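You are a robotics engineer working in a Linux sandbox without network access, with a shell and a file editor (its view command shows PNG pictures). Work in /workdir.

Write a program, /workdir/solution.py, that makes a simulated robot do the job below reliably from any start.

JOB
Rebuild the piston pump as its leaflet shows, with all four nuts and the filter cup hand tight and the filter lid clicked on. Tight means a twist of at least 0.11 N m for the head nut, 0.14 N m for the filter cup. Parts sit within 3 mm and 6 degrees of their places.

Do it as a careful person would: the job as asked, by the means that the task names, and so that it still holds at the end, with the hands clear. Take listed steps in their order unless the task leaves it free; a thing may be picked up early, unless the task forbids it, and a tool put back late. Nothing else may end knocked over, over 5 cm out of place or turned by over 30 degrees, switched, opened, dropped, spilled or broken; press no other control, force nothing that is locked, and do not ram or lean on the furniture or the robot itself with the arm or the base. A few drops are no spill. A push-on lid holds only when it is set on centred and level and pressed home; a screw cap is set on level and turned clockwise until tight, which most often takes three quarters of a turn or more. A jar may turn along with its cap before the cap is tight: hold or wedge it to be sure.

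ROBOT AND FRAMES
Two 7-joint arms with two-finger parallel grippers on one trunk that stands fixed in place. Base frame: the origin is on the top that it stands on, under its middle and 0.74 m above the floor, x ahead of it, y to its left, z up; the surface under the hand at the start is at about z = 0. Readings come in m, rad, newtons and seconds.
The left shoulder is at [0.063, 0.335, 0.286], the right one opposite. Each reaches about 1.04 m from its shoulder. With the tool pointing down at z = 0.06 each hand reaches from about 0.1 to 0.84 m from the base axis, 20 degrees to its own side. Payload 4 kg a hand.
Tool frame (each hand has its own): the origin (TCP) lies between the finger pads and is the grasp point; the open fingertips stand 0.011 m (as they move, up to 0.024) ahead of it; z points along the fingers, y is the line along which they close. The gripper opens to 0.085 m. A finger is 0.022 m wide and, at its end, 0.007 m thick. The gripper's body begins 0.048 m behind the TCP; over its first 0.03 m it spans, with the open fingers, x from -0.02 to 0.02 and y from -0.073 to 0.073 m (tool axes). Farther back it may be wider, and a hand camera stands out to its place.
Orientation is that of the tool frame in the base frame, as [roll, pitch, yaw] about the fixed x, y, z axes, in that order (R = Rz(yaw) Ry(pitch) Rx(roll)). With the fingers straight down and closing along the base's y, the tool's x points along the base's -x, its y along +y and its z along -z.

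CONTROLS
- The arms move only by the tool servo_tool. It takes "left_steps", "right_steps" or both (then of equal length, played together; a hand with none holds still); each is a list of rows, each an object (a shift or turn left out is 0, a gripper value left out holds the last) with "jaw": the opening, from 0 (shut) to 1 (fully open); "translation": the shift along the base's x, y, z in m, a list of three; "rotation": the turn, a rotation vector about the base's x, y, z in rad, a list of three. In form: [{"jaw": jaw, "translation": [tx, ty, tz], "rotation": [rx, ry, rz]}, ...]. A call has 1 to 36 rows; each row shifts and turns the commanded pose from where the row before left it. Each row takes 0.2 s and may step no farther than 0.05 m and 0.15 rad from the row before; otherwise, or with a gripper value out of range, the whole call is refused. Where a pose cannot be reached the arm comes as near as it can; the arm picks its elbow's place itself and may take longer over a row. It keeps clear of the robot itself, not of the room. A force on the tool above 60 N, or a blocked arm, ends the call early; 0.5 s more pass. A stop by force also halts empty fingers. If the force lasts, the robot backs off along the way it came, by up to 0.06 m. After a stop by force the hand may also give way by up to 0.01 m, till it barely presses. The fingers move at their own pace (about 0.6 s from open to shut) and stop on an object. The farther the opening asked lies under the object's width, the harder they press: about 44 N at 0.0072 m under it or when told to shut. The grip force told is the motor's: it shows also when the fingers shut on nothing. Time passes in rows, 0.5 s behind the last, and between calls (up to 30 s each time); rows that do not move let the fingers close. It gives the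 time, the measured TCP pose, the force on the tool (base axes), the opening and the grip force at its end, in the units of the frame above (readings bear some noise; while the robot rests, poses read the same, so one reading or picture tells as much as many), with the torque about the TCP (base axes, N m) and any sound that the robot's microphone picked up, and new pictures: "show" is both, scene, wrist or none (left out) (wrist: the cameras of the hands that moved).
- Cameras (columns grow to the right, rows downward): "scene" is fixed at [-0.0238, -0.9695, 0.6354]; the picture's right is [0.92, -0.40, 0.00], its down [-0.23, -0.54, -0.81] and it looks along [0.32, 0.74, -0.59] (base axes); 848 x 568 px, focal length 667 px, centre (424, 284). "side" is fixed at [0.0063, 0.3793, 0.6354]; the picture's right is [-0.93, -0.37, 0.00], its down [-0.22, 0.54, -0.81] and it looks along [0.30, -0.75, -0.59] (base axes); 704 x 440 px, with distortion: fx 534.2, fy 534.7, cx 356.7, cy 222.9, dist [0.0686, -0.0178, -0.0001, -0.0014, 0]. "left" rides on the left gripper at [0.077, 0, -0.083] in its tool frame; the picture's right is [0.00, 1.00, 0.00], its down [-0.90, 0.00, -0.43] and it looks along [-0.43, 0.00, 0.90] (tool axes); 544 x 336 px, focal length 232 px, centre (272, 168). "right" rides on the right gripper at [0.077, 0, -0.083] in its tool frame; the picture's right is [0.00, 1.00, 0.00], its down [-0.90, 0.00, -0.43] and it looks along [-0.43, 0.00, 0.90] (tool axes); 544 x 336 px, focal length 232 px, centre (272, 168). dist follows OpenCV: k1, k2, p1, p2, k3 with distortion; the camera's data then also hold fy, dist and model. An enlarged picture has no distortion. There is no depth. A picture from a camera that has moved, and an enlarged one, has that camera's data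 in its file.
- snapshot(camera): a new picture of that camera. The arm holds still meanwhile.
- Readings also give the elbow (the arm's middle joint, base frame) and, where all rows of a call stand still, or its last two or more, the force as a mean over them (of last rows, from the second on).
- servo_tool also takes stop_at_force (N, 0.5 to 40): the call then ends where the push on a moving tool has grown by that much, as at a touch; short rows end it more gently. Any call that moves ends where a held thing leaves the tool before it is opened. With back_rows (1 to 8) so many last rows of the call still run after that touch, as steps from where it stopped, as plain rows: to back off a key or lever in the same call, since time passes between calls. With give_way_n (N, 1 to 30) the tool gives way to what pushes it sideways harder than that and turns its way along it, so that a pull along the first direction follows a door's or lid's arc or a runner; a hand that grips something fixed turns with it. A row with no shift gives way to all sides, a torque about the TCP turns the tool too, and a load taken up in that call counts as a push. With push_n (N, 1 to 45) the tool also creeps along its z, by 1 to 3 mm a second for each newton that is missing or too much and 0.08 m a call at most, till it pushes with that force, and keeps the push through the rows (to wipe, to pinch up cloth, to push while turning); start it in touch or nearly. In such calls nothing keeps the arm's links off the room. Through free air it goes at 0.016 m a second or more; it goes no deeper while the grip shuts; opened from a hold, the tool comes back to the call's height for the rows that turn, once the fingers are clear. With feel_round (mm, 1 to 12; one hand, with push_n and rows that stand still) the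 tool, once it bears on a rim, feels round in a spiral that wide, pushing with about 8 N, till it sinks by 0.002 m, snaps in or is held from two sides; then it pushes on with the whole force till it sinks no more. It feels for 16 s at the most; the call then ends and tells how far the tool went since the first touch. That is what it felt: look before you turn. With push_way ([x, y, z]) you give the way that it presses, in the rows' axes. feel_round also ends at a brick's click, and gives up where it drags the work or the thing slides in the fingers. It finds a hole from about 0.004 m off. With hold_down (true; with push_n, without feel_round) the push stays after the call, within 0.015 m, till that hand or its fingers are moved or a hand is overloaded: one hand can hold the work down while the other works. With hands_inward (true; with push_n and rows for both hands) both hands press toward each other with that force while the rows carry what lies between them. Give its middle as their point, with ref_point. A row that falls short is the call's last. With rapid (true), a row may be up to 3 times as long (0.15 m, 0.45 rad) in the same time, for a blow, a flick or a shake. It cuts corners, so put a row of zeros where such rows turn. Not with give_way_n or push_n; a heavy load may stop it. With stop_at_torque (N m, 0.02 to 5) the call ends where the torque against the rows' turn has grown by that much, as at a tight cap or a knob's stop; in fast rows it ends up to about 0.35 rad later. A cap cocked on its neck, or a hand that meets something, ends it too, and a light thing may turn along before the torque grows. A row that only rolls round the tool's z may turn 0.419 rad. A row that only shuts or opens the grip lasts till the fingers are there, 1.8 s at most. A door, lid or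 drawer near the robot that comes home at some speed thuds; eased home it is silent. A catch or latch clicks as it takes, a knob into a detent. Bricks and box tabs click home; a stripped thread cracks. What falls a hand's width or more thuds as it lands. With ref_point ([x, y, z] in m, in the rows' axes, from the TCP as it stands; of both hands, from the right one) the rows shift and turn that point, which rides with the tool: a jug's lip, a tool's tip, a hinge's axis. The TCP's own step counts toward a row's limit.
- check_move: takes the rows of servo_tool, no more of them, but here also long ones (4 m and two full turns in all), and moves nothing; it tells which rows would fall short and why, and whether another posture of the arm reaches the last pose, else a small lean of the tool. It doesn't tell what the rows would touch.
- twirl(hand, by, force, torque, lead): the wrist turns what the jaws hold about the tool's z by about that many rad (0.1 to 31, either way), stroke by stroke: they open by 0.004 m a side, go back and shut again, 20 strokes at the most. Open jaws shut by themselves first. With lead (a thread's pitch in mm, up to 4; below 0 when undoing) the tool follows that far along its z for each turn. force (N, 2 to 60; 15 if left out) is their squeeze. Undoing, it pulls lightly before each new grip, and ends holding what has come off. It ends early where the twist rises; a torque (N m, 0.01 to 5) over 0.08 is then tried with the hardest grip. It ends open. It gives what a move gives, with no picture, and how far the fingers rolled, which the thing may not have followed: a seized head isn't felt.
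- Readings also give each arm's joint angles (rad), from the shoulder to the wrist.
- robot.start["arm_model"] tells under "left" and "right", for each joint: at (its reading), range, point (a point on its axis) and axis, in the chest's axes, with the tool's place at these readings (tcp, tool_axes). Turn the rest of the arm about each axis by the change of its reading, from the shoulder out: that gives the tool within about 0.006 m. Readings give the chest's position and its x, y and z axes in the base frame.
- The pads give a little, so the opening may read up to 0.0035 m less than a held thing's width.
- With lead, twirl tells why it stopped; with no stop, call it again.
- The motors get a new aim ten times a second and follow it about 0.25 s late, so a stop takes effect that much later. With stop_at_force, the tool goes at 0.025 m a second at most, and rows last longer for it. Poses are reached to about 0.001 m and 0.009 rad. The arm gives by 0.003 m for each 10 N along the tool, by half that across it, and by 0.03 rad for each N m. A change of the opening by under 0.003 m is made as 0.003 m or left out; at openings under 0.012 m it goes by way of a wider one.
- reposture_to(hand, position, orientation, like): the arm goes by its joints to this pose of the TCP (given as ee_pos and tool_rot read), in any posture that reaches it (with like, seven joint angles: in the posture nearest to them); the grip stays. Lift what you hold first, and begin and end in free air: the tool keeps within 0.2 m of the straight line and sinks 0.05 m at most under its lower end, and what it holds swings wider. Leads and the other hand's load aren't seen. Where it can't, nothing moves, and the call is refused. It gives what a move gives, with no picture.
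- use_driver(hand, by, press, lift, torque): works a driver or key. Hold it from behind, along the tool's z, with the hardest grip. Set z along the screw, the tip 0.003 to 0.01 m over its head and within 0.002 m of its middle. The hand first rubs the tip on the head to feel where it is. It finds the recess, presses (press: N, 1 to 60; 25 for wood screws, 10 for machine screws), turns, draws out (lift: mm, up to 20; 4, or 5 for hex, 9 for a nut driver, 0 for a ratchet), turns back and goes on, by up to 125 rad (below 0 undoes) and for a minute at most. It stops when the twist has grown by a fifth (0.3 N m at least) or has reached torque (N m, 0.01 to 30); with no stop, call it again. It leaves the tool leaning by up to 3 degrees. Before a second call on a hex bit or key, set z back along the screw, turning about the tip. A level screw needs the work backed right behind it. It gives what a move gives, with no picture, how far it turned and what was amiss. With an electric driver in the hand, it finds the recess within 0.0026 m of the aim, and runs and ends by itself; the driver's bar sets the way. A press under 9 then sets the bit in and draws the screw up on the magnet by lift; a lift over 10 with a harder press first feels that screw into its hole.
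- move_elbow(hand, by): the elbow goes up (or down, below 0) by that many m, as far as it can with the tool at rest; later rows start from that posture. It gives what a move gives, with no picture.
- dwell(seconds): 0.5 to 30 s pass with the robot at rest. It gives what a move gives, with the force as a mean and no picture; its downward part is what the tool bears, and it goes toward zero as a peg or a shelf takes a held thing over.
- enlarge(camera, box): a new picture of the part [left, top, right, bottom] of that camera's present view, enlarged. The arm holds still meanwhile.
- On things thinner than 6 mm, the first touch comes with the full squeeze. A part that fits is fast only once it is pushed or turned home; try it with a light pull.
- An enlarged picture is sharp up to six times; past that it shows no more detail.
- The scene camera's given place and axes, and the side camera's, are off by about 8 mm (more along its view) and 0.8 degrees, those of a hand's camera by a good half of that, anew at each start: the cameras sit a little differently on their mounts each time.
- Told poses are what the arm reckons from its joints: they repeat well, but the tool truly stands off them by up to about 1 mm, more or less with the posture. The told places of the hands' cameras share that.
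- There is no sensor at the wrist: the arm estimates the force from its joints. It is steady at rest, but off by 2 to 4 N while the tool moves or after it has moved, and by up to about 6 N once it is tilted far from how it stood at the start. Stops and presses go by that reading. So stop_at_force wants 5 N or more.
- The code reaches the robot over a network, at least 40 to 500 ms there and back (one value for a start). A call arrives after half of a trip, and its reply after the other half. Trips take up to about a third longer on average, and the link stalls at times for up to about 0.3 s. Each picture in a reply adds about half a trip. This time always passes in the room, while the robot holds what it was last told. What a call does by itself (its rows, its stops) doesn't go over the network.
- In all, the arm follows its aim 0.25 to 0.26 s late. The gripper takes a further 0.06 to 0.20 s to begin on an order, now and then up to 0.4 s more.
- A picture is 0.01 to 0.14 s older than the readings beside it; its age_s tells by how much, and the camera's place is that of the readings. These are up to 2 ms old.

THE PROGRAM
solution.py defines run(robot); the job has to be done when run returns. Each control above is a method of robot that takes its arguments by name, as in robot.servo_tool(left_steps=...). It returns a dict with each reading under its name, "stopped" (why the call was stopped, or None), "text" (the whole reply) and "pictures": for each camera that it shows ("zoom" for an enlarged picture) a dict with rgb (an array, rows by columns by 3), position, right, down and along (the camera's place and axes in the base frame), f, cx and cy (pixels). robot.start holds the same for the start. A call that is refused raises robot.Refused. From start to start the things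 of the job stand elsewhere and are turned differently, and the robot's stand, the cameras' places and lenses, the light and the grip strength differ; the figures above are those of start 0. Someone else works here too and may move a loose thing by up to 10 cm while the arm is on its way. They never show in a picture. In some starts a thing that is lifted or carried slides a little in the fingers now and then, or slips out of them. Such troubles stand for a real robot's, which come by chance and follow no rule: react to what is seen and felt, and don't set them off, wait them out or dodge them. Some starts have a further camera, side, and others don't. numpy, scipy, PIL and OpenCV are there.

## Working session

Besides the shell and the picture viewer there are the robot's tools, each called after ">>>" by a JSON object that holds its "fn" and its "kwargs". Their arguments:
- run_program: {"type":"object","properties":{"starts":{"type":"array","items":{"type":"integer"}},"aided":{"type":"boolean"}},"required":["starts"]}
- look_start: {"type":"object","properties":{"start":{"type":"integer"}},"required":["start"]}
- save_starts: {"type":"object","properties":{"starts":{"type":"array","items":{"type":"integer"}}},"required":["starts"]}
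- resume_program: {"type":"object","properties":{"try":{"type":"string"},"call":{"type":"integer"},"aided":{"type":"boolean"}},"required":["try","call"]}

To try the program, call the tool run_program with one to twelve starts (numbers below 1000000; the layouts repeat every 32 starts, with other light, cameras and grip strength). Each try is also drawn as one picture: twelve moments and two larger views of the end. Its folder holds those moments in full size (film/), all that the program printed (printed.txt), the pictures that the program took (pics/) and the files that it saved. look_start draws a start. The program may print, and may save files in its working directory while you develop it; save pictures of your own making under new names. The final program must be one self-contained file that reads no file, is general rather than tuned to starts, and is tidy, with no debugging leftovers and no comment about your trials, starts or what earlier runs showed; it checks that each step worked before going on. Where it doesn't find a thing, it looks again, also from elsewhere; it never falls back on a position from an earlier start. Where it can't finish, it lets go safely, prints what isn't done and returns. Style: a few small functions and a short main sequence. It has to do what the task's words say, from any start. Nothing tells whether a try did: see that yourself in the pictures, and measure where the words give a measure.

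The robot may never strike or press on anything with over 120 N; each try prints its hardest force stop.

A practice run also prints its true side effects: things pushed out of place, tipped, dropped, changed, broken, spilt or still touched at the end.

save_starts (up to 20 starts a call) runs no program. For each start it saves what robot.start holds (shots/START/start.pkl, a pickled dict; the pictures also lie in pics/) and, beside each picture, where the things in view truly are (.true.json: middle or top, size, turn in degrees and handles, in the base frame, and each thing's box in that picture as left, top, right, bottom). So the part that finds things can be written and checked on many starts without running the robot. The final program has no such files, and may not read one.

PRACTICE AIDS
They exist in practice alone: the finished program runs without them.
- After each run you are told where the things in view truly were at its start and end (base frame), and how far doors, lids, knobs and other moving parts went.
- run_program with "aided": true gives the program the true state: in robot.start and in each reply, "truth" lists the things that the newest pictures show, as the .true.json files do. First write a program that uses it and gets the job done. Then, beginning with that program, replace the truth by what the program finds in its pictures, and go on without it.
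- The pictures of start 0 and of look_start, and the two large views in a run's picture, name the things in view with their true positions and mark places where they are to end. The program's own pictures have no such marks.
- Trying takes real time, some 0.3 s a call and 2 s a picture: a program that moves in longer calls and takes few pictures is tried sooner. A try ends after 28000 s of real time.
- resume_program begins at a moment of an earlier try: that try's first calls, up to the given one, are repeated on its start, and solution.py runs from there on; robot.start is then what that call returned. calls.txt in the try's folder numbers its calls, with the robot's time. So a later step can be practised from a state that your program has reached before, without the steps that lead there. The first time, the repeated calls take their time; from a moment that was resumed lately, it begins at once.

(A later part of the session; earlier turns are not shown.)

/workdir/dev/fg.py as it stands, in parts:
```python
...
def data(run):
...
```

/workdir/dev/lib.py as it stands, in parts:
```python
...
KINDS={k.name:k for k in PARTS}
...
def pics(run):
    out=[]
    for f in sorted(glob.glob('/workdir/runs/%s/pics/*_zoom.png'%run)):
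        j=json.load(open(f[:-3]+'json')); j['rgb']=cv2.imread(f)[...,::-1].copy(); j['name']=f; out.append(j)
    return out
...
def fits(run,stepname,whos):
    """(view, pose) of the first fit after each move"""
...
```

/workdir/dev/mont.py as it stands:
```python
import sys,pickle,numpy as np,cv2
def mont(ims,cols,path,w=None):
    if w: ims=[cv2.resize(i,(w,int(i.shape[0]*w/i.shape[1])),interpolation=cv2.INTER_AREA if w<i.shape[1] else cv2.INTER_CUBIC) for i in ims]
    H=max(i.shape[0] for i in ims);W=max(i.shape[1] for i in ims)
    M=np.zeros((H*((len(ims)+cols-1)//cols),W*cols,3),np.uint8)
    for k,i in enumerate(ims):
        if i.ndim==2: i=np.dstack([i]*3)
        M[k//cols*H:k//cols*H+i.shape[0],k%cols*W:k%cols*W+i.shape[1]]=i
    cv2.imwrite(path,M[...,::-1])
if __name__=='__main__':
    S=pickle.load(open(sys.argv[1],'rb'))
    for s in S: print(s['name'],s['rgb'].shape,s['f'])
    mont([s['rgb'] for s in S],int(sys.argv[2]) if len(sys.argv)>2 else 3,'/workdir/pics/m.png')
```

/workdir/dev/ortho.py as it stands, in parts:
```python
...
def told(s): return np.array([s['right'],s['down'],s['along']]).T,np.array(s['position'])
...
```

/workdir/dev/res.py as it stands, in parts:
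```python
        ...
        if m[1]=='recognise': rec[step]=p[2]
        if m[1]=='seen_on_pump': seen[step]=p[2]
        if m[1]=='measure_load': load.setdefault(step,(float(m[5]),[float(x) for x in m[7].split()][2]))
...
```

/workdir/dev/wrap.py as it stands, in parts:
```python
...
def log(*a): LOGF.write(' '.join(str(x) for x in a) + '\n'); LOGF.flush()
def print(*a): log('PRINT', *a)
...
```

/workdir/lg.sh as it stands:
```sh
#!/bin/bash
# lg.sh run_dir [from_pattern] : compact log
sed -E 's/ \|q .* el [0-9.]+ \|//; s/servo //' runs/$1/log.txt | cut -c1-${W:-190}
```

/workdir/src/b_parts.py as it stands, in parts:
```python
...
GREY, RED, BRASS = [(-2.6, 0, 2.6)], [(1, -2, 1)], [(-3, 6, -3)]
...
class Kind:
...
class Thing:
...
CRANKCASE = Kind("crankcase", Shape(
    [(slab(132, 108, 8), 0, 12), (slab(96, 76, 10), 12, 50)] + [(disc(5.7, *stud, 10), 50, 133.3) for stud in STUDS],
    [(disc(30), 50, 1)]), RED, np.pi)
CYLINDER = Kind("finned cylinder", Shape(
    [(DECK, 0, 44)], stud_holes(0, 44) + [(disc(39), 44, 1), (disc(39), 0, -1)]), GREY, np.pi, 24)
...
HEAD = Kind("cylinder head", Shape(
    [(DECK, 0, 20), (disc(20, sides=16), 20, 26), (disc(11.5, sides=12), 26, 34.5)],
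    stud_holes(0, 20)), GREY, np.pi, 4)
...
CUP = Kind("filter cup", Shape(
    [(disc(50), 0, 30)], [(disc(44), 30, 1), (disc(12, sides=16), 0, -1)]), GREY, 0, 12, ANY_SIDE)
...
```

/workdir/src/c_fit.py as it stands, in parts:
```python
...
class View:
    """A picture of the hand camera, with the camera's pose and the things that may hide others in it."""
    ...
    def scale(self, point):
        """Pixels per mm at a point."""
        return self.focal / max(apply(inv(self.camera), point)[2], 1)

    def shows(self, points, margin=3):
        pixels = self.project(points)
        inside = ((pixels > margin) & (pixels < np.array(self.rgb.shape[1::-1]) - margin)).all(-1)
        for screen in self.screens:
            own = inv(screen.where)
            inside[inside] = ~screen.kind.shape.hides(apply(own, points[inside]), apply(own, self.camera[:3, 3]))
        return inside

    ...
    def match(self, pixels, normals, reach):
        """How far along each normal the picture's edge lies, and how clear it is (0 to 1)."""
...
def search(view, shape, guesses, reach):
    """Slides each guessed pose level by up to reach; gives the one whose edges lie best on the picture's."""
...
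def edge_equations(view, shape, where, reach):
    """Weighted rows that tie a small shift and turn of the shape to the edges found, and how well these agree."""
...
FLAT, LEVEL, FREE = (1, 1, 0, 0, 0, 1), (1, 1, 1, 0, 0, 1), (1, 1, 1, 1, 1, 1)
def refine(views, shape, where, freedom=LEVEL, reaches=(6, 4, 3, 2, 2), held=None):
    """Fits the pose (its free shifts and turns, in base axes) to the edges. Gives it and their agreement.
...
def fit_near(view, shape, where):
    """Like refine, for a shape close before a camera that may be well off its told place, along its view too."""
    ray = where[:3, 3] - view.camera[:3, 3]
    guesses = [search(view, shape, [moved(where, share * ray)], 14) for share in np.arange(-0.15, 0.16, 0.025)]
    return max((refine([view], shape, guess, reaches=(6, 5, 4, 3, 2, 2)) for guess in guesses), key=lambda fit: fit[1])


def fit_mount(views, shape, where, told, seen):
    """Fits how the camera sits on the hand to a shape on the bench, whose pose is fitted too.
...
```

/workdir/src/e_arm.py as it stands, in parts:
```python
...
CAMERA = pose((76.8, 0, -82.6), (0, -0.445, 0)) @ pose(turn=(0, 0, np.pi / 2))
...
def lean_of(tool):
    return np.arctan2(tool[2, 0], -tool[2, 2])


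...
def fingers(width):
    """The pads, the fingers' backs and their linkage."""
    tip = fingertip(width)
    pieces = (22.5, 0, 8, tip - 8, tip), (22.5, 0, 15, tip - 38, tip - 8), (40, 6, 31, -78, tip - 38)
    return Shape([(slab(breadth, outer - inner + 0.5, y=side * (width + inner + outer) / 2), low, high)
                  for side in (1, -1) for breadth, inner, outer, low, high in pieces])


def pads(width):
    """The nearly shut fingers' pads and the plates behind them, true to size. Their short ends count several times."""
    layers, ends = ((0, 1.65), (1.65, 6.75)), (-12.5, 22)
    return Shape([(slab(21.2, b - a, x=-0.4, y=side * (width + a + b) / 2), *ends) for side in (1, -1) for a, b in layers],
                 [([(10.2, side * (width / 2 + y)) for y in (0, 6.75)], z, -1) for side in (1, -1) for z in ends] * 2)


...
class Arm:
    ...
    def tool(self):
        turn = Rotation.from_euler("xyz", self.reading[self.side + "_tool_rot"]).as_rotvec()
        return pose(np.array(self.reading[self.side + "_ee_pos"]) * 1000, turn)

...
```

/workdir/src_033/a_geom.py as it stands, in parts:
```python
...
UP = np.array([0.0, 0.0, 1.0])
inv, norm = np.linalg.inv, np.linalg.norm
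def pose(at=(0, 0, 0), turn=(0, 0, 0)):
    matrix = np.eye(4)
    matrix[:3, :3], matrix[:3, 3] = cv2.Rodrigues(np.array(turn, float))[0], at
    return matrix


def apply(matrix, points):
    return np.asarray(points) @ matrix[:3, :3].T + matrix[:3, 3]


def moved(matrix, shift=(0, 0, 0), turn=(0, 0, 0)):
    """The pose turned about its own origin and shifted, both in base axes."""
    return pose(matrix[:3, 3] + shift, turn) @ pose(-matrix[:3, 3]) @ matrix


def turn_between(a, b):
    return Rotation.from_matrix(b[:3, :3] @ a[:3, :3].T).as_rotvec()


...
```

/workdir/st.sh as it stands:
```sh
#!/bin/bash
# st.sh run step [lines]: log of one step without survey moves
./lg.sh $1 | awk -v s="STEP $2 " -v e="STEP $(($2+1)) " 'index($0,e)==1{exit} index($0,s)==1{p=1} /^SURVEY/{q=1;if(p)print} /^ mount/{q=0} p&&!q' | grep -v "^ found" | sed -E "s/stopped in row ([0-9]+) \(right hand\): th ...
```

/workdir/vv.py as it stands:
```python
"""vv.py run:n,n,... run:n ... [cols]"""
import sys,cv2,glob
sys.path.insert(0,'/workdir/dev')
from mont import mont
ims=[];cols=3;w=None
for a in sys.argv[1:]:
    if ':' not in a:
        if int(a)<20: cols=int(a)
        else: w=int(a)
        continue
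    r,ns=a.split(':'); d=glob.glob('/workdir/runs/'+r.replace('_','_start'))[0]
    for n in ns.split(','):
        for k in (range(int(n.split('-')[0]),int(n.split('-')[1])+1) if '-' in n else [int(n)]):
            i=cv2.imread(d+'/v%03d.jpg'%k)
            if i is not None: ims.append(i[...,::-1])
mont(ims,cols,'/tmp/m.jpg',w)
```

View /tmp/m.jpg

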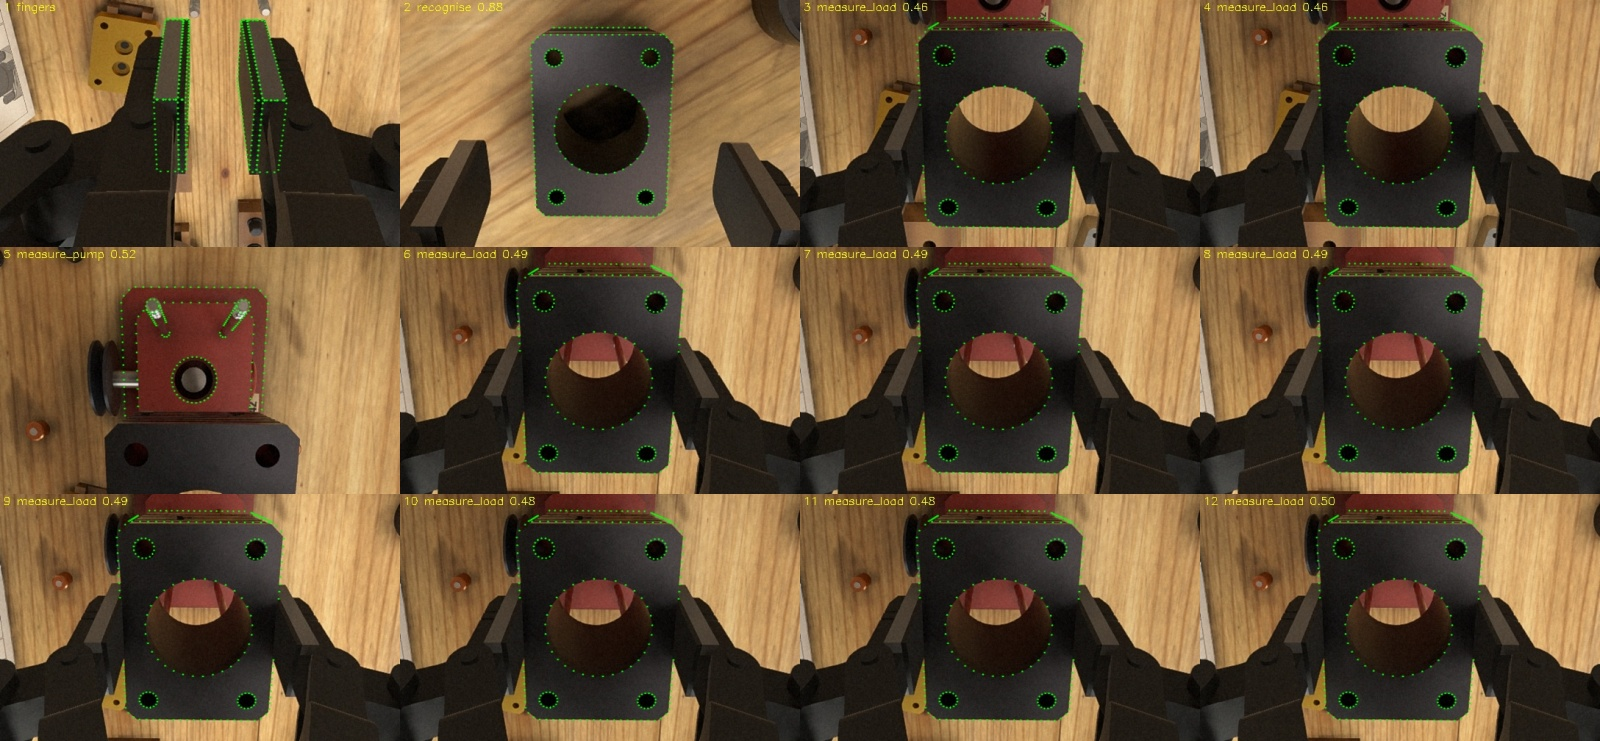

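```bash
cd /workdir/dev; cat > lf.py <<'E'
from lib import *
def loadfits(run):
    """first measure_load of every carry: view, fitted pose, held middle, kind"""
    P=pics(run); E=[int(l.split()[0]) for l in open('/workdir/runs/%s/calls.txt'%run) if 'enlarge' in l]
    out=[];n=0;new=False
    for l in open('/workdir/runs/%s/log.txt'%run):
        if l.startswith('STEP'): kind=KINDS[' '.join(l.split()[2:-4])]
        if l.startswith(' mount'):
            a=[float(x) for x in re.findall(r'-?\d+\.?\d*(?:e-\d+)?',l)[:6]]; mount=pose(a[:3],np.array(a[3:])*1e-3)
        m=re.match(r'  #(\d+) .* w ([\d.]+) ',l)
        if m: n=int(m[1]); w=float(m[2])
        m=re.match(r' fit \d+ recognise \[(.*?)\]',l)
        if m: new=True; rec=float(m[1].split()[2])
        m=re.match(r' fit \d+ measure_load \[(.*?)\] yaw (\S+) tilt \[(.*?)\] score ([\d.]+) off \[(.*?)\]',l)
        if m and new:
            new=False; t=np.radians([float(x) for x in m[3].split()])
            v=View(P[[i for i,e in enumerate(E) if e>n][0]],mount); v.tool=v.told@inv(CAMERA); v.screens.append(Thing(Kind('f',fingers(w),GREY),v.tool))
            wh=pose([float(x) for x in m[1].split()],(-t[1],t[0],0))@pose(turn=np.radians(float(m[2]))*UP)
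            if norm(t)<0.3: out.append((v,wh,float(m[4]),np.array([float(x) for x in m[5].split()]),kind,rec))
    return out
if __name__=='__main__':
  for d in sorted(glob.glob('/workdir/runs/036_*')):
    run=os.path.basename(d); print(run)
    for v,w,s,off,kind,rec in loadfits(run):
        if kind in (CYLINDER,HEAD,CUP) :
            w2,s2=max((refine([v],kind.shape,search(v,kind.shape,[moved(w,dz*UP)],3),FREE,(10,8,6,4,3,2,2)) for dz in (-3,0,3)),key=lambda r:r[1])
            print('  %-16s rec %.1f lean %5.2f scale %.1f'%(kind.name,rec,lean_of(v.tool),v.scale(w[:3,3])),'%.2f -> %.2f'%(s,s2),((apply(w2,kind.shape.middle)-apply(w,kind.shape.middle))+off)@v.tool[:3,:3])
E
python lf.py
```

```text
036_start102
  finned cylinder  rec -1.7 lean  0.22 scale 2.7 0.46 -> 0.89 [-1.8   0.04  1.02]
  cylinder head    rec -1.9 lean  0.01 scale 1.1 0.26 -> 0.00 [-0.61 -0.1   2.53]
  cylinder head    rec -1.9 lean  0.47 scale 1.4 0.39 -> 0.00 [-0.85 -0.25  2.76]
  filter cup       rec -1.3 lean -0.03 scale 14.4 0.32 -> 0.00 [0.9  0.   2.81]
  filter cup       rec -2.2 lean  0.33 scale 1.2 0.37 -> 0.00 [-1.4  -0.17  2.5 ]
036_start110
  finned cylinder  rec 0.1 lean -0.00 scale 2.7 0.77 -> 0.83 [-0.76  0.02 -0.1 ]
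  cylinder head    rec 0.4 lean -0.00 scale 3.4 0.69 -> 0.70 [ 0.2  -0.02 -0.19]
036_start113
  finned cylinder  rec -0.1 lean  0.00 scale 2.7 0.80 -> 0.85 [ 0.71  0.04 -0.02]
  cylinder head    rec 0.3 lean -0.38 scale 3.9 0.58 -> 0.60 [-0.04 -0.01 -0.36]
  filter cup       rec -0.1 lean -0.00 scale 4.0 0.59 -> 0.60 [-0.1  -0.02  0.08]
036_start114
  finned cylinder  rec -0.6 lean -0.01 scale 2.7 0.75 -> 0.86 [-0.65  0.05  0.56]
  cylinder head    rec -0.1 lean  0.00 scale 3.4 0.56 -> 0.67 [-0.87  0.07  0.43]
  filter cup       rec -0.7 lean -0.12 scale 4.1 0.50 -> 0.64 [-1.15  0.02  0.83]
036_start115
  finned cylinder  rec 0.2 lean  0.00 scale 2.7 0.80 -> 0.82 [-0.3  -0.03 -0.13]
  cylinder head    rec 0.2 lean  0.00 scale 3.4 0.57 -> 0.69 [-1.1  -0.03 -0.33]
  filter cup       rec 0.1 lean -0.00 scale 4.0 0.68 -> 0.74 [ 0.78 -0.09 -0.01]
036_start116
  finned cylinder  rec -0.2 lean -0.29 scale 2.9 0.81 -> 0.84 [-0.55 -0.01  0.05]
  cylinder head    rec 0.1 lean -0.38 scale 4.4 0.54 -> 0.76 [-1.36 -0.01  0.28]
  filter cup       rec -0.4 lean -0.00 scale 4.1 0.69 -> 0.69 [0.13 0.   0.17]
036_start118
  finned cylinder  rec -0.5 lean  0.00 scale 2.7 0.29 -> 0.78 [-1.75 -0.01  2.89]
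  finned cylinder  rec -0.1 lean -0.00 scale 2.7 0.77 -> 0.83 [ 0.78 -0.07 -0.17]
  cylinder head    rec -0.1 lean -0.00 scale 3.4 0.45 -> 0.67 [-1.41 -0.02 -0.15]
  filter cup       rec -0.2 lean -0.01 scale 4.0 0.63 -> 0.68 [ 0.91 -0.1   0.41]
036_start119
  finned cylinder  rec 0.1 lean  0.00 scale 2.7 0.81 -> 0.82 [-0.11 -0.09 -0.  ]
  cylinder head    rec 0.4 lean -0.38 scale 3.9 0.57 -> 0.66 [-0.99 -0.04 -0.08]
  filter cup       rec -0.5 lean -0.22 scale 4.2 0.61 -> 0.64 [-0.38 -0.02 -0.01]
036_start120
  finned cylinder  rec 0.4 lean -0.22 scale 2.9 0.77 -> 0.81 [-0.66  0.03 -0.46]
  cylinder head    rec 0.7 lean -0.01 scale 3.4 0.56 -> 0.71 [ 0.85  0.05 -0.67]
  filter cup       rec 0.5 lean -0.00 scale 4.0 0.66 -> 0.66 [-0.52  0.06 -0.26]
036_start121
  finned cylinder  rec -0.2 lean -0.00 scale 2.7 0.67 -> 0.73 [-0.61 -0.1   0.17]
  cylinder head    rec 0.0 lean -0.00 scale 3.4 0.61 -> 0.64 [ 0.37 -0.1  -0.12]
  filter cup       rec -0.3 lean -0.22 scale 4.2 0.58 -> 0.61 [-0.51 -0.07  0.25]
036_start125
  finned cylinder  rec -2.0 lean -0.00 scale 2.7 0.32 -> 0.81 [-0.7   0.01  2.15]
036_start85
  finned cylinder  rec -0.8 lean -0.00 scale 2.7 0.32 -> 0.80 [-2.31 -0.09  0.26]
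  finned cylinder  rec -0.5 lean -0.00 scale 2.7 0.78 -> 0.82 [-0.03 -0.13  0.38]
  cylinder head    rec -0.2 lean  0.01 scale 3.3 0.33 -> 0.68 [-1.9  -0.09  0.03]
  filter cup       rec -0.7 lean  0.00 scale 4.0 0.40 -> 0.57 [-1.59 -0.14  0.62]
```

```bash
cd /workdir; W=150 ./st.sh 036_start85 0 12;W=150 ./st.sh 036_start85 5 12; W=150 ./st.sh 036_start118 5 11; W=150 ./st.sh 036_start115 10 40 | tail -28 | head -14; cat runs/036_start85/pics/$(ls runs/036_start85/pics | grep zoom.json | sed -n 17p)
```

```text
STEP 0 finned cylinder call 38 real 286
 #40 88.3 21 [190.5 9.7 166.3] F [1.4, 0.3, -1.1] Mz 0.1 w 68.4 0.1
 #41 91.4 2 sf14 [191. 8.5 104.3] F [1.2, 0.2, 0.5] Mz 0.25 w 68.4 0.1
 fit hover finned cylinder [190.88 8.89 0. ] yaw 94.0 tilt [0. 0.] moved [ 0.18 -0.09 0. ] score 0.70 SIDE 0 []
 fit 2 recognise [190.86 8.67 -0.79] yaw 94.0 tilt [0. 0.] score 0.82 
 #44 92.9 2 [190.2 7.8 69. ] F [0.2, -0.5, 0.0] Mz 0.08 w 68.4 0.1
 #45 94.7 6 sf8 [190.5 7.2 43.5] F [0.1, 0.9, 0.9] Mz 0.2 w 68.4 0.0
 #46 95.8 2 [190.8 7.6 43.7] F [1.7, 0.0, 0.1] Mz 0.2 w 56.0 25.3
 #47 97.0 3 [191. 8.4 84.7] F [2.0, 0.3, -2.4] Mz 0.04 w 56.0 26.2
 #49 99.7 9 [ 330.1 -155.8 194.1] F [0.2, 0.4, -3.9] Mz 0.11 w 56.0 25.9
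 fit 3 measure_load [ 331.02 -154.28 150.24] yaw 90.2 tilt [-0.3 -0.04] score 0.32 off [-0.01 -0.95 0.5 ]
 fit 4 measure_load [ 331.03 -154.3 150.24] yaw 90.1 tilt [-0.3 -0.06] score 0.33 off [-0. -0.98 0.5 ]
STEP 5 cylinder head call 218 real 651
 #220 345.6 5 [269.9 97.7 167.5] F [0.3, 0.8, -0.5] Mz 0.15 w 68.0 0.0
 #221 349.5 2 sf14 [270.1 97.9 84.8] F [1.1, 0.0, 1.0] Mz 0.3 w 68.0 0.1
 fit hover cylinder head [270.49 97.09 -0. ] yaw 96.4 tilt [0. 0.] moved [ 0.35 -0.73 -0. ] score 0.67 SIDE 0 []
 fit 57 recognise [270.5 97.01 -0.25] yaw 96.4 tilt [0. 0.] score 0.68 
 #224 351.0 2 [270.4 96.4 48.1] F [0.8, 1.0, 0.7] Mz 0.08 w 68.0 0.0
 #225 352.8 6 sf8 [270.2 96.6 23. ] F [0.3, 0.9, -1.0] Mz 0.29 w 68.0 0.0
 #226 354.2 2 [270.4 96. 24.2] F [0.1, 1.1, 1.1] Mz 0.25 w 56.0 25.6
 #227 355.4 3 [270.2 95.9 63.8] F [0.5, 0.8, -3.2] Mz 0.09 w 56.0 26.4
 #229 358.2 10 [ 330.5 -154.4 175.5] F [0.6, 0.7, -1.7] Mz 0.28 w 56.0 25.4
 fit 58 measure_load [ 331.11 -153.05 151.13] yaw 89.8 tilt [ 0.13 -0.32] score 0.33 off [-0.08 -0.87 0.51]
 fit 59 measure_load [ 331.11 -153.05 151.13] yaw 89.8 tilt [ 0.13 -0.32] score 0.33 off [-0.08 -0.87 0.51]
STEP 5 cylinder head call 257 real 796
 #259 501.1 6 [132.1 21.4 167.7] F [2.0, 0.8, 0.8] Mz -0.35 w 68.0 0.0
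 #260 506.0 2 sf14 [132.6 21.6 83.7] F [0.3, 2.3, 0.9] Mz -0.07 w 68.0 0.0
 fit hover cylinder head [129.45 15.82 -0. ] yaw 53.0 tilt [0. 0.] moved [ 0.46 -0.57 -0. ] score 0.75 SIDE 0 []
 fit 59 recognise [129.42 15.78 -0.11] yaw 53.0 tilt [0. 0.] score 0.75 
 #263 508.3 2 [134.1 19.2 48.4] F [1.2, 1.4, 0.6] Mz 0.0 w 68.0 0.1
 #264 510.3 6 sf8 [133.7 20. 23.2] F [0.7, 1.0, 0.5] Mz -0.2 w 68.0 0.1
 #265 511.9 2 [133.3 19.5 24.1] F [-0.4, 1.0, 2.5] Mz -0.29 w 56.1 26.7
 #266 513.3 3 [133.5 19.7 64.1] F [1.6, 1.7, -3.7] Mz -0.21 w 56.1 26.5
 #268 516.5 10 [ 331. -149.2 175. ] F [-0.7, 0.9, -2.7] Mz 0.11 w 56.1 27.0
 fit 60 measure_load [ 330.39 -153.98 150.97] yaw 89.9 tilt [0.16 0.15] score 0.45 off [-0.03 -0.78 0.49]
 fit 109 recognise [ 439.07 -304.67 0.1 ] yaw -1.5 tilt [0. 0.] score 0.75 
 #508 1081.9 2 [ 438.7 -305.8 57.6] F [1.8, -0.2, -0.8] Mz 0.02 w 62.0 0.1
 #509 1083.9 6 sf8 [ 439.3 -305.2 32.8] F [1.5, 0.2, 1.0] Mz -0.06 w 62.0 0.1
 #510 1085.5 2 [ 439.2 -305.3 32.7] F [1.5, 0.2, 0.9] Mz -0.07 w 49.6 23.8
 #511 1087.0 3 [ 438.6 -305. 73.1] F [1.3, -0.6, -1.2] Mz 0.01 w 49.6 24.0
 #513 1090.9 10 [330.6 -54.8 188.7] F [2.1, 0.3, 1.1] Mz -0.06 w 49.6 24.0
 fit 110 measure_load [331. -53.84 155.72] yaw 89.5 tilt [ 0.02 -0.17] score 0.68 off [ 0.07 -0.52 -0.21]
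 fit 111 measure_pump [ 330.55 -103.53 0. ] yaw -90.0 tilt [0. 0.] score 0.66 
 #516 1094.1 2 [ 329.9 -103.5 186.3] F [2.7, -0.4, 0.5] Mz 0.02 w 49.6 23.7
 #517 1095.4 1 sf10 [ 330.5 -103.7 173. ] F [1.8, -0.1, -0.1] Mz 0.04 w 49.6 23.6
 fit 112 measure_load [ 330.67 -102.47 140.41] yaw 90.0 tilt [0.11 0.01] score 0.65 off [ 0.07 -0.53 -0.22]
 #519 1096.9 1 [ 330.4 -104.6 173.3] F [2.0, 0.9, -0.3] Mz 0.11 w 49.6 24.1
 fit 113 measure_load [ 330.67 -103.64 140.53] yaw 90.0 tilt [ 0.07 -0.01] score 0.65 off [ 0.07 -0.52 -0.22]
 #521 1100.1 9 sf7 [ 331. -104.1 166.4] F [3.2, 2.5, 0.2] Mz 0.09 w 49.6 24.4
{"position": [0.3306, -0.0774, 0.2757], "right": [1.0, 0.0022, 0.0015], "down": [0.0013, -0.9007, 0.4345], "along": [0.0022, -0.4345, -0.9007], "f": 366.8, "cx": 281.5, "cy": 110.4, "age_s": 0.043}
```

```bash
cd /workdir/dev; cat fg5.py; sed -n 1,25p fg.py
```

```text
from fg import *
G=(10,0,12)
src=open('/workdir/src/c_fit.py').read(); src=src[src.index('def fit_mount'):].replace('* FLAT','* LEVEL'); exec(src)
for rr in R:
    V,own,w,pump,m=data(rr); own.screens=[]
    hand,s=fit_near(own,pads(w),own.tool); p=apply(inv(own.camera)@hand,G)
    V=[v for v in V if v.shows(pump[None,:3,3])[0]]
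    mm,wh=fit_mount(V,CRANKCASE.shape,pump,apply(inv(CAMERA),G),p); q=apply(inv(CAMERA@mm),G)
    print(rr,'%.2f'%s,np.r_[(p/p[2]*q[2]-q)[:2],p[2]-q[2]],mm[:3,3],turn_between(np.eye(4),mm)*1e3,wh[:3,3],' '.join('%.1f,%.1f,%.1f'%tuple((refine([v],CRANKCASE.shape,wh)[0]-wh)[:3,3]) for v in V[-3:]),' '.join('%.2f'%edge_equations(v,CRANKCASE.shape,wh,2)[3] for v in V[-4:]))
from lib import *
def data(run):
    D=pickle.load(open('/workdir/runs/%s/survey1.pkl'%run,'rb')); S=D['shots']
    V=[View(s,np.eye(4)) for s in S]
    L=open('/workdir/runs/%s/log.txt'%run).read().split(' calib')[0].strip().split('\n')
    w=float(re.findall(r' w ([\d.]+) ',[l for l in L if l.startswith('  #')][-1])[0])
    m=re.search(r' mount .*pump \[(.*?)\] yaw (\S+)',open('/workdir/runs/%s/log.txt'%run).read())
    pump=pose([float(x) for x in m[1].split()],np.radians(float(m[2]))*UP)
    for v in V: v.tool=v.told@inv(CAMERA)
    for v in V[:-1]: v.screens=[Thing(Kind('f',fingers(85),GREY),v.tool)]
    return V[:-1],V[-1],w,pump,D['mount']
R=[os.path.basename(d) for d in sorted(glob.glob('/workdir/runs/035_*'))]
if __name__=='__main__':
    ims=[]
    for r in R:
        V,own,w,pump,m=data(r); print(r,w,len(V),own.rgb.shape,own.focal)
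        ims.append(cv2.resize(own.rgb.astype(np.uint8)[:260,110:440],None,fx=1.4,fy=1.4))
    cv2.imwrite('/tmp/m.jpg',(255*(np.vstack([np.hstack(ims[k:k+4]) for k in (0,4,8)])[...,::-1]/255)**0.6).astype(np.uint8))
```

```bash
cd /workdir/dev; cat > fg6.py <<'E'
from fg import *
G=(10,0,12)
def fit_mount2(views, shape, where, told, seen, K=2):
    mount, stiffness = np.eye(4), np.r_[np.repeat([0.01, 0.01, 0.05, 2], 3), np.full(3 * len(views), K)]
    across = 40 * np.c_[np.eye(2), -seen[:2] / seen[2]]
    errors = np.zeros((len(views), 3))
    for slide, reach in zip((25, 20, 12, 6, 0, 0, 0, 0, 0, 0), (5, 5, 5, 4, 5, 4, 3, 2, 2, 2)):
        point = apply(inv(mount), told)
        rows, shifts = [np.c_[np.zeros((2, 6)), across, np.cross(point, across) / 100, np.zeros((2, errors.size))]], [across @ point]
        for view, error, own in zip(views, errors, np.eye(len(views))):
            view.camera, there = view.told @ mount, moved(where, error)
            near = search(view, shape, [there], slide) if slide else there
            points, slopes, shift, _ = edge_equations(view, shape, near, reach)
            local, local_slopes = apply(inv(view.camera), points), slopes @ view.camera[:3, :3]
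            rows.append(np.c_[np.c_[slopes, np.cross(points - where[:3, 3], slopes) / 100] * FLAT,
                              -local_slopes, -np.cross(local, local_slopes) / 100, np.kron(own * (not slide), slopes)])
            shifts.append(shift + slopes @ (near - there)[:3, 3])
        rows, shifts = np.vstack(rows), np.concatenate(shifts)
        off = np.r_[np.zeros(6), mount[:3, 3], 100 * turn_between(np.eye(4), mount), errors.ravel()]
        step = np.linalg.solve(rows.T @ rows + np.diag(stiffness), rows.T @ shifts - stiffness * off)
        where, mount = moved(where, step[:3], step[3:6] / 100), mount @ pose(step[6:9], step[9:12] / 100)
        errors += step[12:].reshape(-1, 3)
    return mount, where, errors
RR=[os.path.basename(d) for d in sorted(glob.glob('/workdir/runs/036_*'))+sorted(glob.glob('/workdir/runs/035_*'))]
if __name__=='__main__':
  for rr in RR[int(sys.argv[1])::2]:
    V,own,w,pump,m=data(rr); own.screens=[]
    hand,s=fit_near(own,pads(w),own.tool); p=apply(inv(own.camera)@hand,G)
    V=[v for v in V if v.shows(pump[None,:3,3])[0]]
    hv,hw,_,_=fits(rr,'finned cylinder',['recognise'])[0]; rel=inv(hv.camera)@hw
    pv,pw,_,_=fits(rr,'finned cylinder',['seen_on_pump','measure_pump'])[0]
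    def z(mm):
        hv.camera=hv.told@mm; return (hv.camera@rel)[2,3]
    out=[]
    mm,wh=fit_mount(V,CRANKCASE.shape,pump,apply(inv(CAMERA),G),p); out.append('%5.1f'%z(mm))
    out.append('[%s]'%' '.join('%4.1f'%refine([v],CRANKCASE.shape,wh)[0][2,3] for v in V[-3:]))
    for K in (10,2):
        m2,wh,e=fit_mount2(V,CRANKCASE.shape,pump,apply(inv(CAMERA),G),p,K); out.append('| %5.1f e %.1f %s'%(z(m2),np.abs(e).max(),turn_between(mm,m2).round(4)*1e3))
    print(rr,*out,flush=True)
E
python fg6.py 0 > /tmp/a0 & python fg6.py 1 > /tmp/a1; wait; cat /tmp/a0 /tmp/a1
```

```text
036_start102  -1.7 [-2.2 -2.3 -1.6] |  -0.6 e 1.1 [ 0.4 -0.2 -0.6] |  -0.4 e 2.0 [ 2.9 -0.4 -1. ]
036_start113  -0.1 [ 0.2 -0.2  0.2] |  -0.2 e 0.3 [-0.1 -0.3 -0.4] |  -0.3 e 0.4 [ 0.2 -0.5 -0.3]
036_start115   0.2 [ 0.3  0.2  0.8] |  -0.1 e 0.6 [ 0.6 -0.1 -0.1] |  -0.1 e 0.7 [ 0.4 -0.3 -0.4]
036_start118  -0.5 [-0.7 -0.3  0.3] |  -0.4 e 0.5 [ 0.3 -0.1 -0.7] |  -0.5 e 0.6 [ 0.7 -0.6 -0.8]
036_start120   0.4 [ 0.9  0.5  1.1] |   0.0 e 0.6 [ 0.4 -0.3 -0.6] |  -0.1 e 0.7 [-0.1 -1.  -0.3]
036_start125  -2.0 [-1.0 -0.9 -0.8] |  -1.5 e 0.5 [-0.5  0.1 -0.5] |  -1.4 e 0.7 [ 0.3  0.  -0.5]
035_start101  -1.0 [-1.0 -1.7 -1.0] |  -0.3 e 0.6 [-0.1 -0.3 -0.7] |  -0.1 e 0.9 [ 0.2 -0.6 -1.3]
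035_start108  -0.2 [ 0.0 -0.0  0.1] |  -0.2 e 0.5 [ 0.2 -0.7 -0.2] |  -0.1 e 0.7 [ 0.5 -0.9 -0.3]
035_start110  -0.0 [ 0.9 -0.0  0.5] |  -0.2 e 0.3 [ 0.   0.4 -0. ] |  -0.3 e 0.5 [-0.2  0.5 -0.2]
035_start112  -0.3 [-0.6 -0.3 -0.2] |  -0.1 e 0.3 [ 0.1  0.2 -0.5] |  -0.1 e 0.4 [ 0.5  0.4 -1.1]
035_start78   0.1 [ 0.1  0.0  0.5] |   0.1 e 0.3 [0.  0.3 0. ] |   0.1 e 0.4 [-0.3  0.4 -0. ]
035_start91  -0.0 [ 0.5  0.5  0.3] |  -0.4 e 0.4 [ 1.1 -0.1  0.5] |  -0.5 e 0.7 [ 1.9 -0.5  1.5]
036_start110   0.1 [ 0.7  0.0  0.3] |  -0.1 e 0.3 [ 0.2 -0.1  0.2] |  -0.2 e 0.4 [ 0.  -0.  -0.1]
036_start114  -0.2 [ 0.1  0.1 -0.5] |  -0.1 e 0.4 [ 0.  -0.5 -0.3] |  -0.2 e 0.5 [ 0.1 -0.8 -0.2]
036_start116  -0.2 [ 0.2 -0.1  0.0] |  -0.2 e 0.2 [ 0.2 -0.3 -0.6] |  -0.2 e 0.3 [ 0.1 -0.5 -1.2]
036_start119   0.1 [-0.1 -0.1  0.4] |   0.2 e 0.2 [ 0.  -0.2 -0.6] |   0.2 e 0.5 [ 0.3 -0.4 -0.9]
036_start121  -0.2 [-0.0  0.0  0.4] |  -0.1 e 0.4 [-0.1  0.1 -0.1] |  -0.0 e 0.6 [-0.4 -0.  -0.4]
036_start85  -0.8 [-0.6 -0.6 -0.3] |  -0.5 e 0.3 [ 0.1  0.4 -0.1] |  -0.4 e 0.4 [ 0.2  0.5 -0.2]
035_start102  -1.8 [-2.0 -2.2 -1.8] |  -0.6 e 1.0 [ 0.3 -0.3 -0.1] |  -0.4 e 1.9 [ 2.7 -0.4 -0.2]
035_start109  -0.2 [ 0.1 -0.2  0.3] |  -0.3 e 0.3 [ 0.1  0.5 -0.5] |  -0.3 e 0.4 [ 0.4  0.9 -1.3]
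035_start111  -0.5 [-0.1 -0.4 -0.3] |  -0.5 e 0.4 [ 0.6  0.2 -0.3] |  -0.4 e 0.5 [ 0.8  0.4 -1. ]
035_start113  -0.2 [ 0.1  0.1  0.3] |  -0.3 e 0.3 [ 0.   0.2 -0.9] |  -0.3 e 0.4 [ 0.2  0.1 -0.8]
035_start85  -0.8 [-0.6 -0.5 -0.1] |  -0.5 e 0.5 [ 0.  -0.4  1.2] |  -0.4 e 0.6 [-0.1 -0.4  1.3]
035_start97  -0.9 [-0.8 -0.8 -0.6] |  -0.4 e 0.4 [-0.   0.3 -0.8] |  -0.2 e 0.7 [-0.3  0.1 -1.2]
```

```bash
cd /workdir; W=135 ./st.sh 036_start102 11 40;  W=135 ./st.sh 036_start102 12 100 | grep -v "measure_load" | head -60
```

```text
STEP 11 pleated filter call 938 real 2435
 #940 1942.3 25 [ 148.4 -462.2 193.7] F [0.5, -0.8, 1.4] Mz 0.3 w 54.0 0.0
 #941 1946.9 3 sf14 [ 148.2 -462.5 100.3] F [-0.3, 0.0, 3.1] Mz 0.28 w 54.0 0.0
 fit hover pleated filter [ 147.28 -462.64 -0.3 ] yaw 1.2 tilt [0. 0.] moved [ 1.52 -1.3 0. ] score 0.29 SIDE 0 ['0.29', '0.18']
 fit 239 recognise [ 145.58 -461.65 -3.22] yaw 0.5 tilt [0. 0.] score 0.68 
 #944 1950.3 2 [ 147.9 -463.7 67.5] F [-0.4, -0.8, 2.0] Mz 0.13 w 54.0 0.0
 #945 1952.3 6 sf8 [ 148.2 -464.1 42.8] F [-0.5, 0.4, 2.7] Mz 0.38 w 54.0 0.1
 #946 1953.7 2 [ 148.1 -464. 42.9] F [-0.4, 0.2, 2.6] Mz 0.38 w 41.2 22.1
 #947 1955.1 3 [ 148.7 -464.2 82.8] F [-1.0, 0.1, 0.6] Mz 0.24 w 41.2 22.1
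 #949 1960.1 19 [ 328. -250.1 224.3] F [-1.9, -2.2, 2.0] Mz 0.27 w 41.2 21.8
 #950 1961.4 1 sf14 [ 329.3 -252.6 217. ] F [-1.5, -0.4, 3.9] Mz 0.28 w 41.2 21.1
 fit 240 measure_load [ 329.33 -251.76 172.92] yaw -90.0 tilt [-0.13 -1.19] score 0.38 off [ 0. -0.85 1.07]
 fit 241 measure_load [ 329.41 -251.73 172.92] yaw -90.0 tilt [-0.19 -1.21] score 0.38 off [ 0.08 -0.82 1.07]
 fit 242 measure_pump [ 330.28 -201.8 -0. ] yaw -89.7 tilt [0. 0.] score 0.53 
 #953 1964.8 2 [ 330.5 -201.4 218.4] F [-1.9, -2.0, 2.2] Mz 0.22 w 41.2 21.5
 #954 1966.1 1 sf10 [ 330.3 -202.2 206.3] F [-1.1, -1.6, 3.0] Mz 0.27 w 41.2 22.6
 fit 243 measure_load [ 329.95 -202.29 162.88] yaw -89.7 tilt [ 0.34 -0.03] score 0.42 off [ 0.07 -0.77 1.08]
 fit 244 measure_load [ 329.95 -202.35 162.88] yaw -89.7 tilt [ 0.33 -0.02] score 0.41 off [ 0.07 -0.83 1.07]
 #956 1968.1 1 [ 330.8 -201.1 205.6] F [-1.2, -1.9, 3.1] Mz 0.19 w 41.2 21.5
 fit 245 measure_load [ 330.84 -201.22 161.75] yaw -89.7 tilt [-0.16 0.2 ] score 0.40 off [ 0.1 -0.78 1.07]
 fit 246 measure_load [ 330.78 -201.29 161.75] yaw -89.7 tilt [-0.17 0.19] score 0.41 off [ 0.03 -0.85 1.07]
 #958 1969.9 1 [ 330.2 -202.2 205.6] F [-1.1, -1.8, 2.6] Mz 0.17 w 41.2 21.8
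 fit 247 measure_load [ 330.47 -202.22 161.68] yaw -89.7 tilt [-0.23 0.17] score 0.41 off [ 0.12 -0.79 1.1 ]
 fit 248 measure_load [ 330.39 -202.27 161.68] yaw -89.7 tilt [-0.18 0.19] score 0.40 off [ 0.05 -0.84 1.1 ]
 #960 1973.4 9 sf7 [ 330.1 -201.4 199.9] F [-2.8, -0.9, 7.2] Mz 0.24 w 41.2 22.1
 #961 1974.8 3 sf12 [ 328.4 -198. 189. ] F [-8.3, 5.2, 13.4] Mz 0.32 w 41.7 21.4
 #962 1976.8 6 sf7 [ 329.2 -199.2 185. ] F [-2.6, -1.2, 2.8] Mz 0.29 w 40.3 20.5 stopped in row 6 (right hand): the 
 fit 249 measure_load [ 328.83 -197.97 139.55] yaw -89.6 tilt [0.09 1.2 ] score 0.21 off [-0.08 0.25 -0.31]
 fit 250 measure_load [ 328.74 -197.81 136. ] yaw -89.6 tilt [0.17 0.93] score 0.25 off [-0.15 0.35 -3.86]
 #964 1979.1 2 [ 329.2 -199.2 185. ] F [-2.0, -1.1, 1.7] Mz 0.3 w 49.6 0.1
 #966 1981.8 8 [ 330.3 -201.4 233.3] F [-0.2, -1.3, 0.5] Mz 0.27 w 49.6 0.0
 fit 251 measure_pump [ 329.41 -202.32 -0. ] yaw -90.1 tilt [0. 0.] score 0.49 
 fit 252 seen_on_pump [ 329. -201.18 142.5 ] yaw -88.6 tilt [0. 0.] score 0.23 
 #969 1985.3 8 [ 329.6 -202.3 232.6] F [-0.7, -1.0, 1.3] Mz 0.11 w 49.6 0.2
 fit 253 measure_pump [ 330.5 -202.88 -0. ] yaw -90.4 tilt [0. 0.] score 0.46 
 fit 254 seen_on_pump [ 331.8 -203.68 138.05] yaw -90.9 tilt [0. 0.] score 0.35 
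STEP 12 filter lid call 970 real 2472
 #972 1990.2 8 [ 364.5 -486.4 199.2] F [-1.0, 0.4, 2.5] Mz 0.17 w 68.9 0.1
 #973 1995.7 3 sf14 [ 364.6 -487.2 82.2] F [-1.4, -0.9, 2.9] Mz 0.27 w 68.3 0.1
 fit hover filter lid [ 366.43 -488.88 0. ] yaw 0.4 tilt [0. 0.] moved [ 2.07 -1.52 0. ] score 0.54 SIDE 0 ['0.54', '0.24']
 fit 255 recognise [ 365.7 -488.5 -1.61] yaw 0.5 tilt [0. 0.] score 0.76 
 #976 1998.5 2 [ 365.1 -488.7 48.9] F [0.4, -1.2, 2.4] Mz 0.18 w 68.3 0.0
 #977 2001.3 6 sf8 [ 364.5 -489.6 23.8] F [-0.8, -0.8, 2.6] Mz 0.18 w 68.9 0.0
 #978 2002.7 2 [ 364.6 -489.6 23.8] F [-0.7, -0.8, 2.5] Mz 0.18 w 56.8 22.0
 #979 2004.1 3 [ 364.1 -489.1 63.3] F [-0.6, -0.4, 0.6] Mz 0.11 w 56.8 21.7
 #981 2009.2 19 [ 330.6 -253.9 206.6] F [-0.7, -0.6, 2.4] Mz 0.24 w 56.8 21.8
 fit 258 measure_pump [ 329.45 -202.21 -0. ] yaw -90.1 tilt [0. 0.] score 0.36 
 #984 2012.2 3 [ 329.9 -253.9 339.5] F [0.2, -0.9, 0.5] Mz 0.03 w 56.8 22.1
 #986 2015.0 3 [ 329.9 -253.3 206.4] F [-0.7, -0.2, 2.2] Mz 0.25 w 56.8 22.1
 fit 261 measure_pump [ 329.54 -202.34 -0. ] yaw -90.1 tilt [0. 0.] score 0.38 
 #989 2018.1 3 [ 329.8 -253.7 339.4] F [-0.8, -0.3, 0.8] Mz 0.25 w 56.8 21.6
 #991 2021.0 3 [ 329.5 -253.6 206.1] F [-1.3, -1.0, 1.7] Mz 0.29 w 56.8 21.8
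 fit 264 measure_pump [ 329.6 -202.26 -0. ] yaw -90.0 tilt [0. 0.] score 0.40 
 #994 2023.8 2 [ 329.1 -205.2 205.9] F [-0.9, -2.1, 2.3] Mz 0.08 w 56.8 21.9
 #995 2025.6 1 sf10 [ 329.7 -206.2 192.3] F [-2.1, 0.7, 4.1] Mz 0.18 w 56.0 21.7 stopped in row 1 (right hand): the 
 #997 2027.5 1 [ 330.1 -205.3 191.6] F [-4.5, -0.2, 14.0] Mz 0.12 w 56.0 21.3
 #999 2029.3 1 [ 330. -204.7 189.2] F [-4.7, 0.2, 18.1] Mz 0.16 w 56.0 21.7
 #1001 2031.3 1 [ 329.9 -204.5 188.3] F [-4.0, 1.6, 19.6] Mz 0.14 w 56.0 21.8
 #1003 2033.2 1 [ 329.8 -204.9 185.5] F [-3.8, 3.9, 18.2] Mz 0.29 w 56.0 22.0
 #1004 2035.8 9 sf7 [ 329.9 -205.6 179.2] F [-3.2, 1.7, 20.3] Mz 0.28 w 55.7 21.9
 #1005 2037.6 5 sf7 [ 329.8 -206.3 174.3] F [-3.7, 1.5, 22.1] Mz 0.26 w 55.7 21.4
 #1007 2039.4 1 [ 329.7 -206.4 174.5] F [-1.2, 2.6, 11.6] Mz 0.26 w 55.7 21.8
 #1009 2041.2 1 sf7 [ 329.7 -206.5 174.5] F [-1.2, 2.3, 11.6] Mz 0.27 w 55.7 22.0
 #1011 2043.1 1 [ 329.1 -207.4 176.7] F [-0.1, 0.0, 2.4] Mz 0.27 w 55.7 21.9
 #1013 2045.0 1 [ 330.1 -206.1 177.7] F [-0.1, -1.1, 1.4] Mz 0.3 w 55.7 22.1
 #1015 2047.4 4 sf7 [ 329.7 -206.3 175.2] F [-0.2, -0.7, 4.5] Mz 0.28 w 55.7 21.8
 #1017 2049.2 1 [ 329.6 -206.4 179.7] F [-0.4, -0.3, -0.1] Mz 0.2 w 55.7 22.0
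 #1019 2051.2 1 [ 330.2 -205.5 180.9] F [-0.9, -0.7, 0.4] Mz 0.25 w 55.7 21.8
 #1021 2053.0 1 [ 329.7 -206.3 180.7] F [-1.1, -0.7, 0.6] Mz 0.24 w 55.7 21.6
 #1023 2056.1 7 sf7 [ 329.7 -205.9 174.9] F [-0.7, -0.7, 3.8] Mz 0.22 w 55.7 22.0
 #1025 2057.9 1 [ 329.6 -206.1 179.1] F [-0.9, -1.1, 0.1] Mz 0.26 w 55.7 22.0
 #1027 2059.7 1 [ 329.7 -205. 180.4] F [-0.6, -1.5, -0.1] Mz 0.26 w 55.7 21.9
 #1029 2062.8 7 sf7 [ 329.6 -205.4 175.2] F [-0.6, -1.3, 4.2] Mz 0.34 w 55.7 21.5
 #1031 2064.9 2 [ 329.7 -205.3 173.7] F [-0.8, -1.0, 2.2] Mz 0.35 w 64.7 0.1
 #1032 2066.5 3 [ 329.7 -205.5 238.8] F [-1.2, -0.6, 0.5] Mz 0.13 w 64.7 0.1
 fit 299 measure_pump [ 329.62 -202.37 -0. ] yaw -90.0 tilt [0. 0.] score 0.53 
 fit 300 seen_on_pump [ 328.69 -203.39 160.99] yaw -89.0 tilt [0. 0.] score 0.23 
 #1035 2070.2 8 [ 329.5 -202.1 237.6] F [-0.5, -1.1, 2.1] Mz 0.31 w 64.7 0.0
 fit 301 measure_pump [ 330.35 -202.98 -0. ] yaw -90.6 tilt [0. 0.] score 0.50 
 fit 302 seen_on_pump [ 331.77 -203. 158.46] yaw -90.0 tilt [0. 0.] score 0.25 
 #1038 2073.5 7 [ 330.9 -203.2 238.1] F [-0.7, -0.5, 2.0] Mz 0.33 w 64.7 0.1
 fit 303 measure_pump [ 330.2 -204.14 -0. ] yaw -90.2 tilt [0. 0.] score 0.47 
 fit 304 seen_on_pump [ 330.03 -203.83 154.51] yaw -90.2 tilt [0. 0.] score 0.24 
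PRINT Trouble: the filter lid is not seen on the pump.
SURVEY
 mount [-3.75 5.46 2.74] [-10.61 -5.45 -7.61] pump [ 329.73 -203.9 -0. ] yaw -90.1 tilt [0. 0.]
PRINT Trouble: no filter lid was found.
SURVEY
 mount [-3.75 5.46 2.74] [-10.61 -5.45 -7.61] pump [ 329.27 -203. -0. ] yaw -90.2 tilt [0. 0.]
PRINT Trouble: no filter lid was found.
SURVEY
```

```bash
cd /workdir; python vv.py 036_102:239,243,247,250,252,254,256,264,266,276,300,302 4 400
```

```text
(no output)
```

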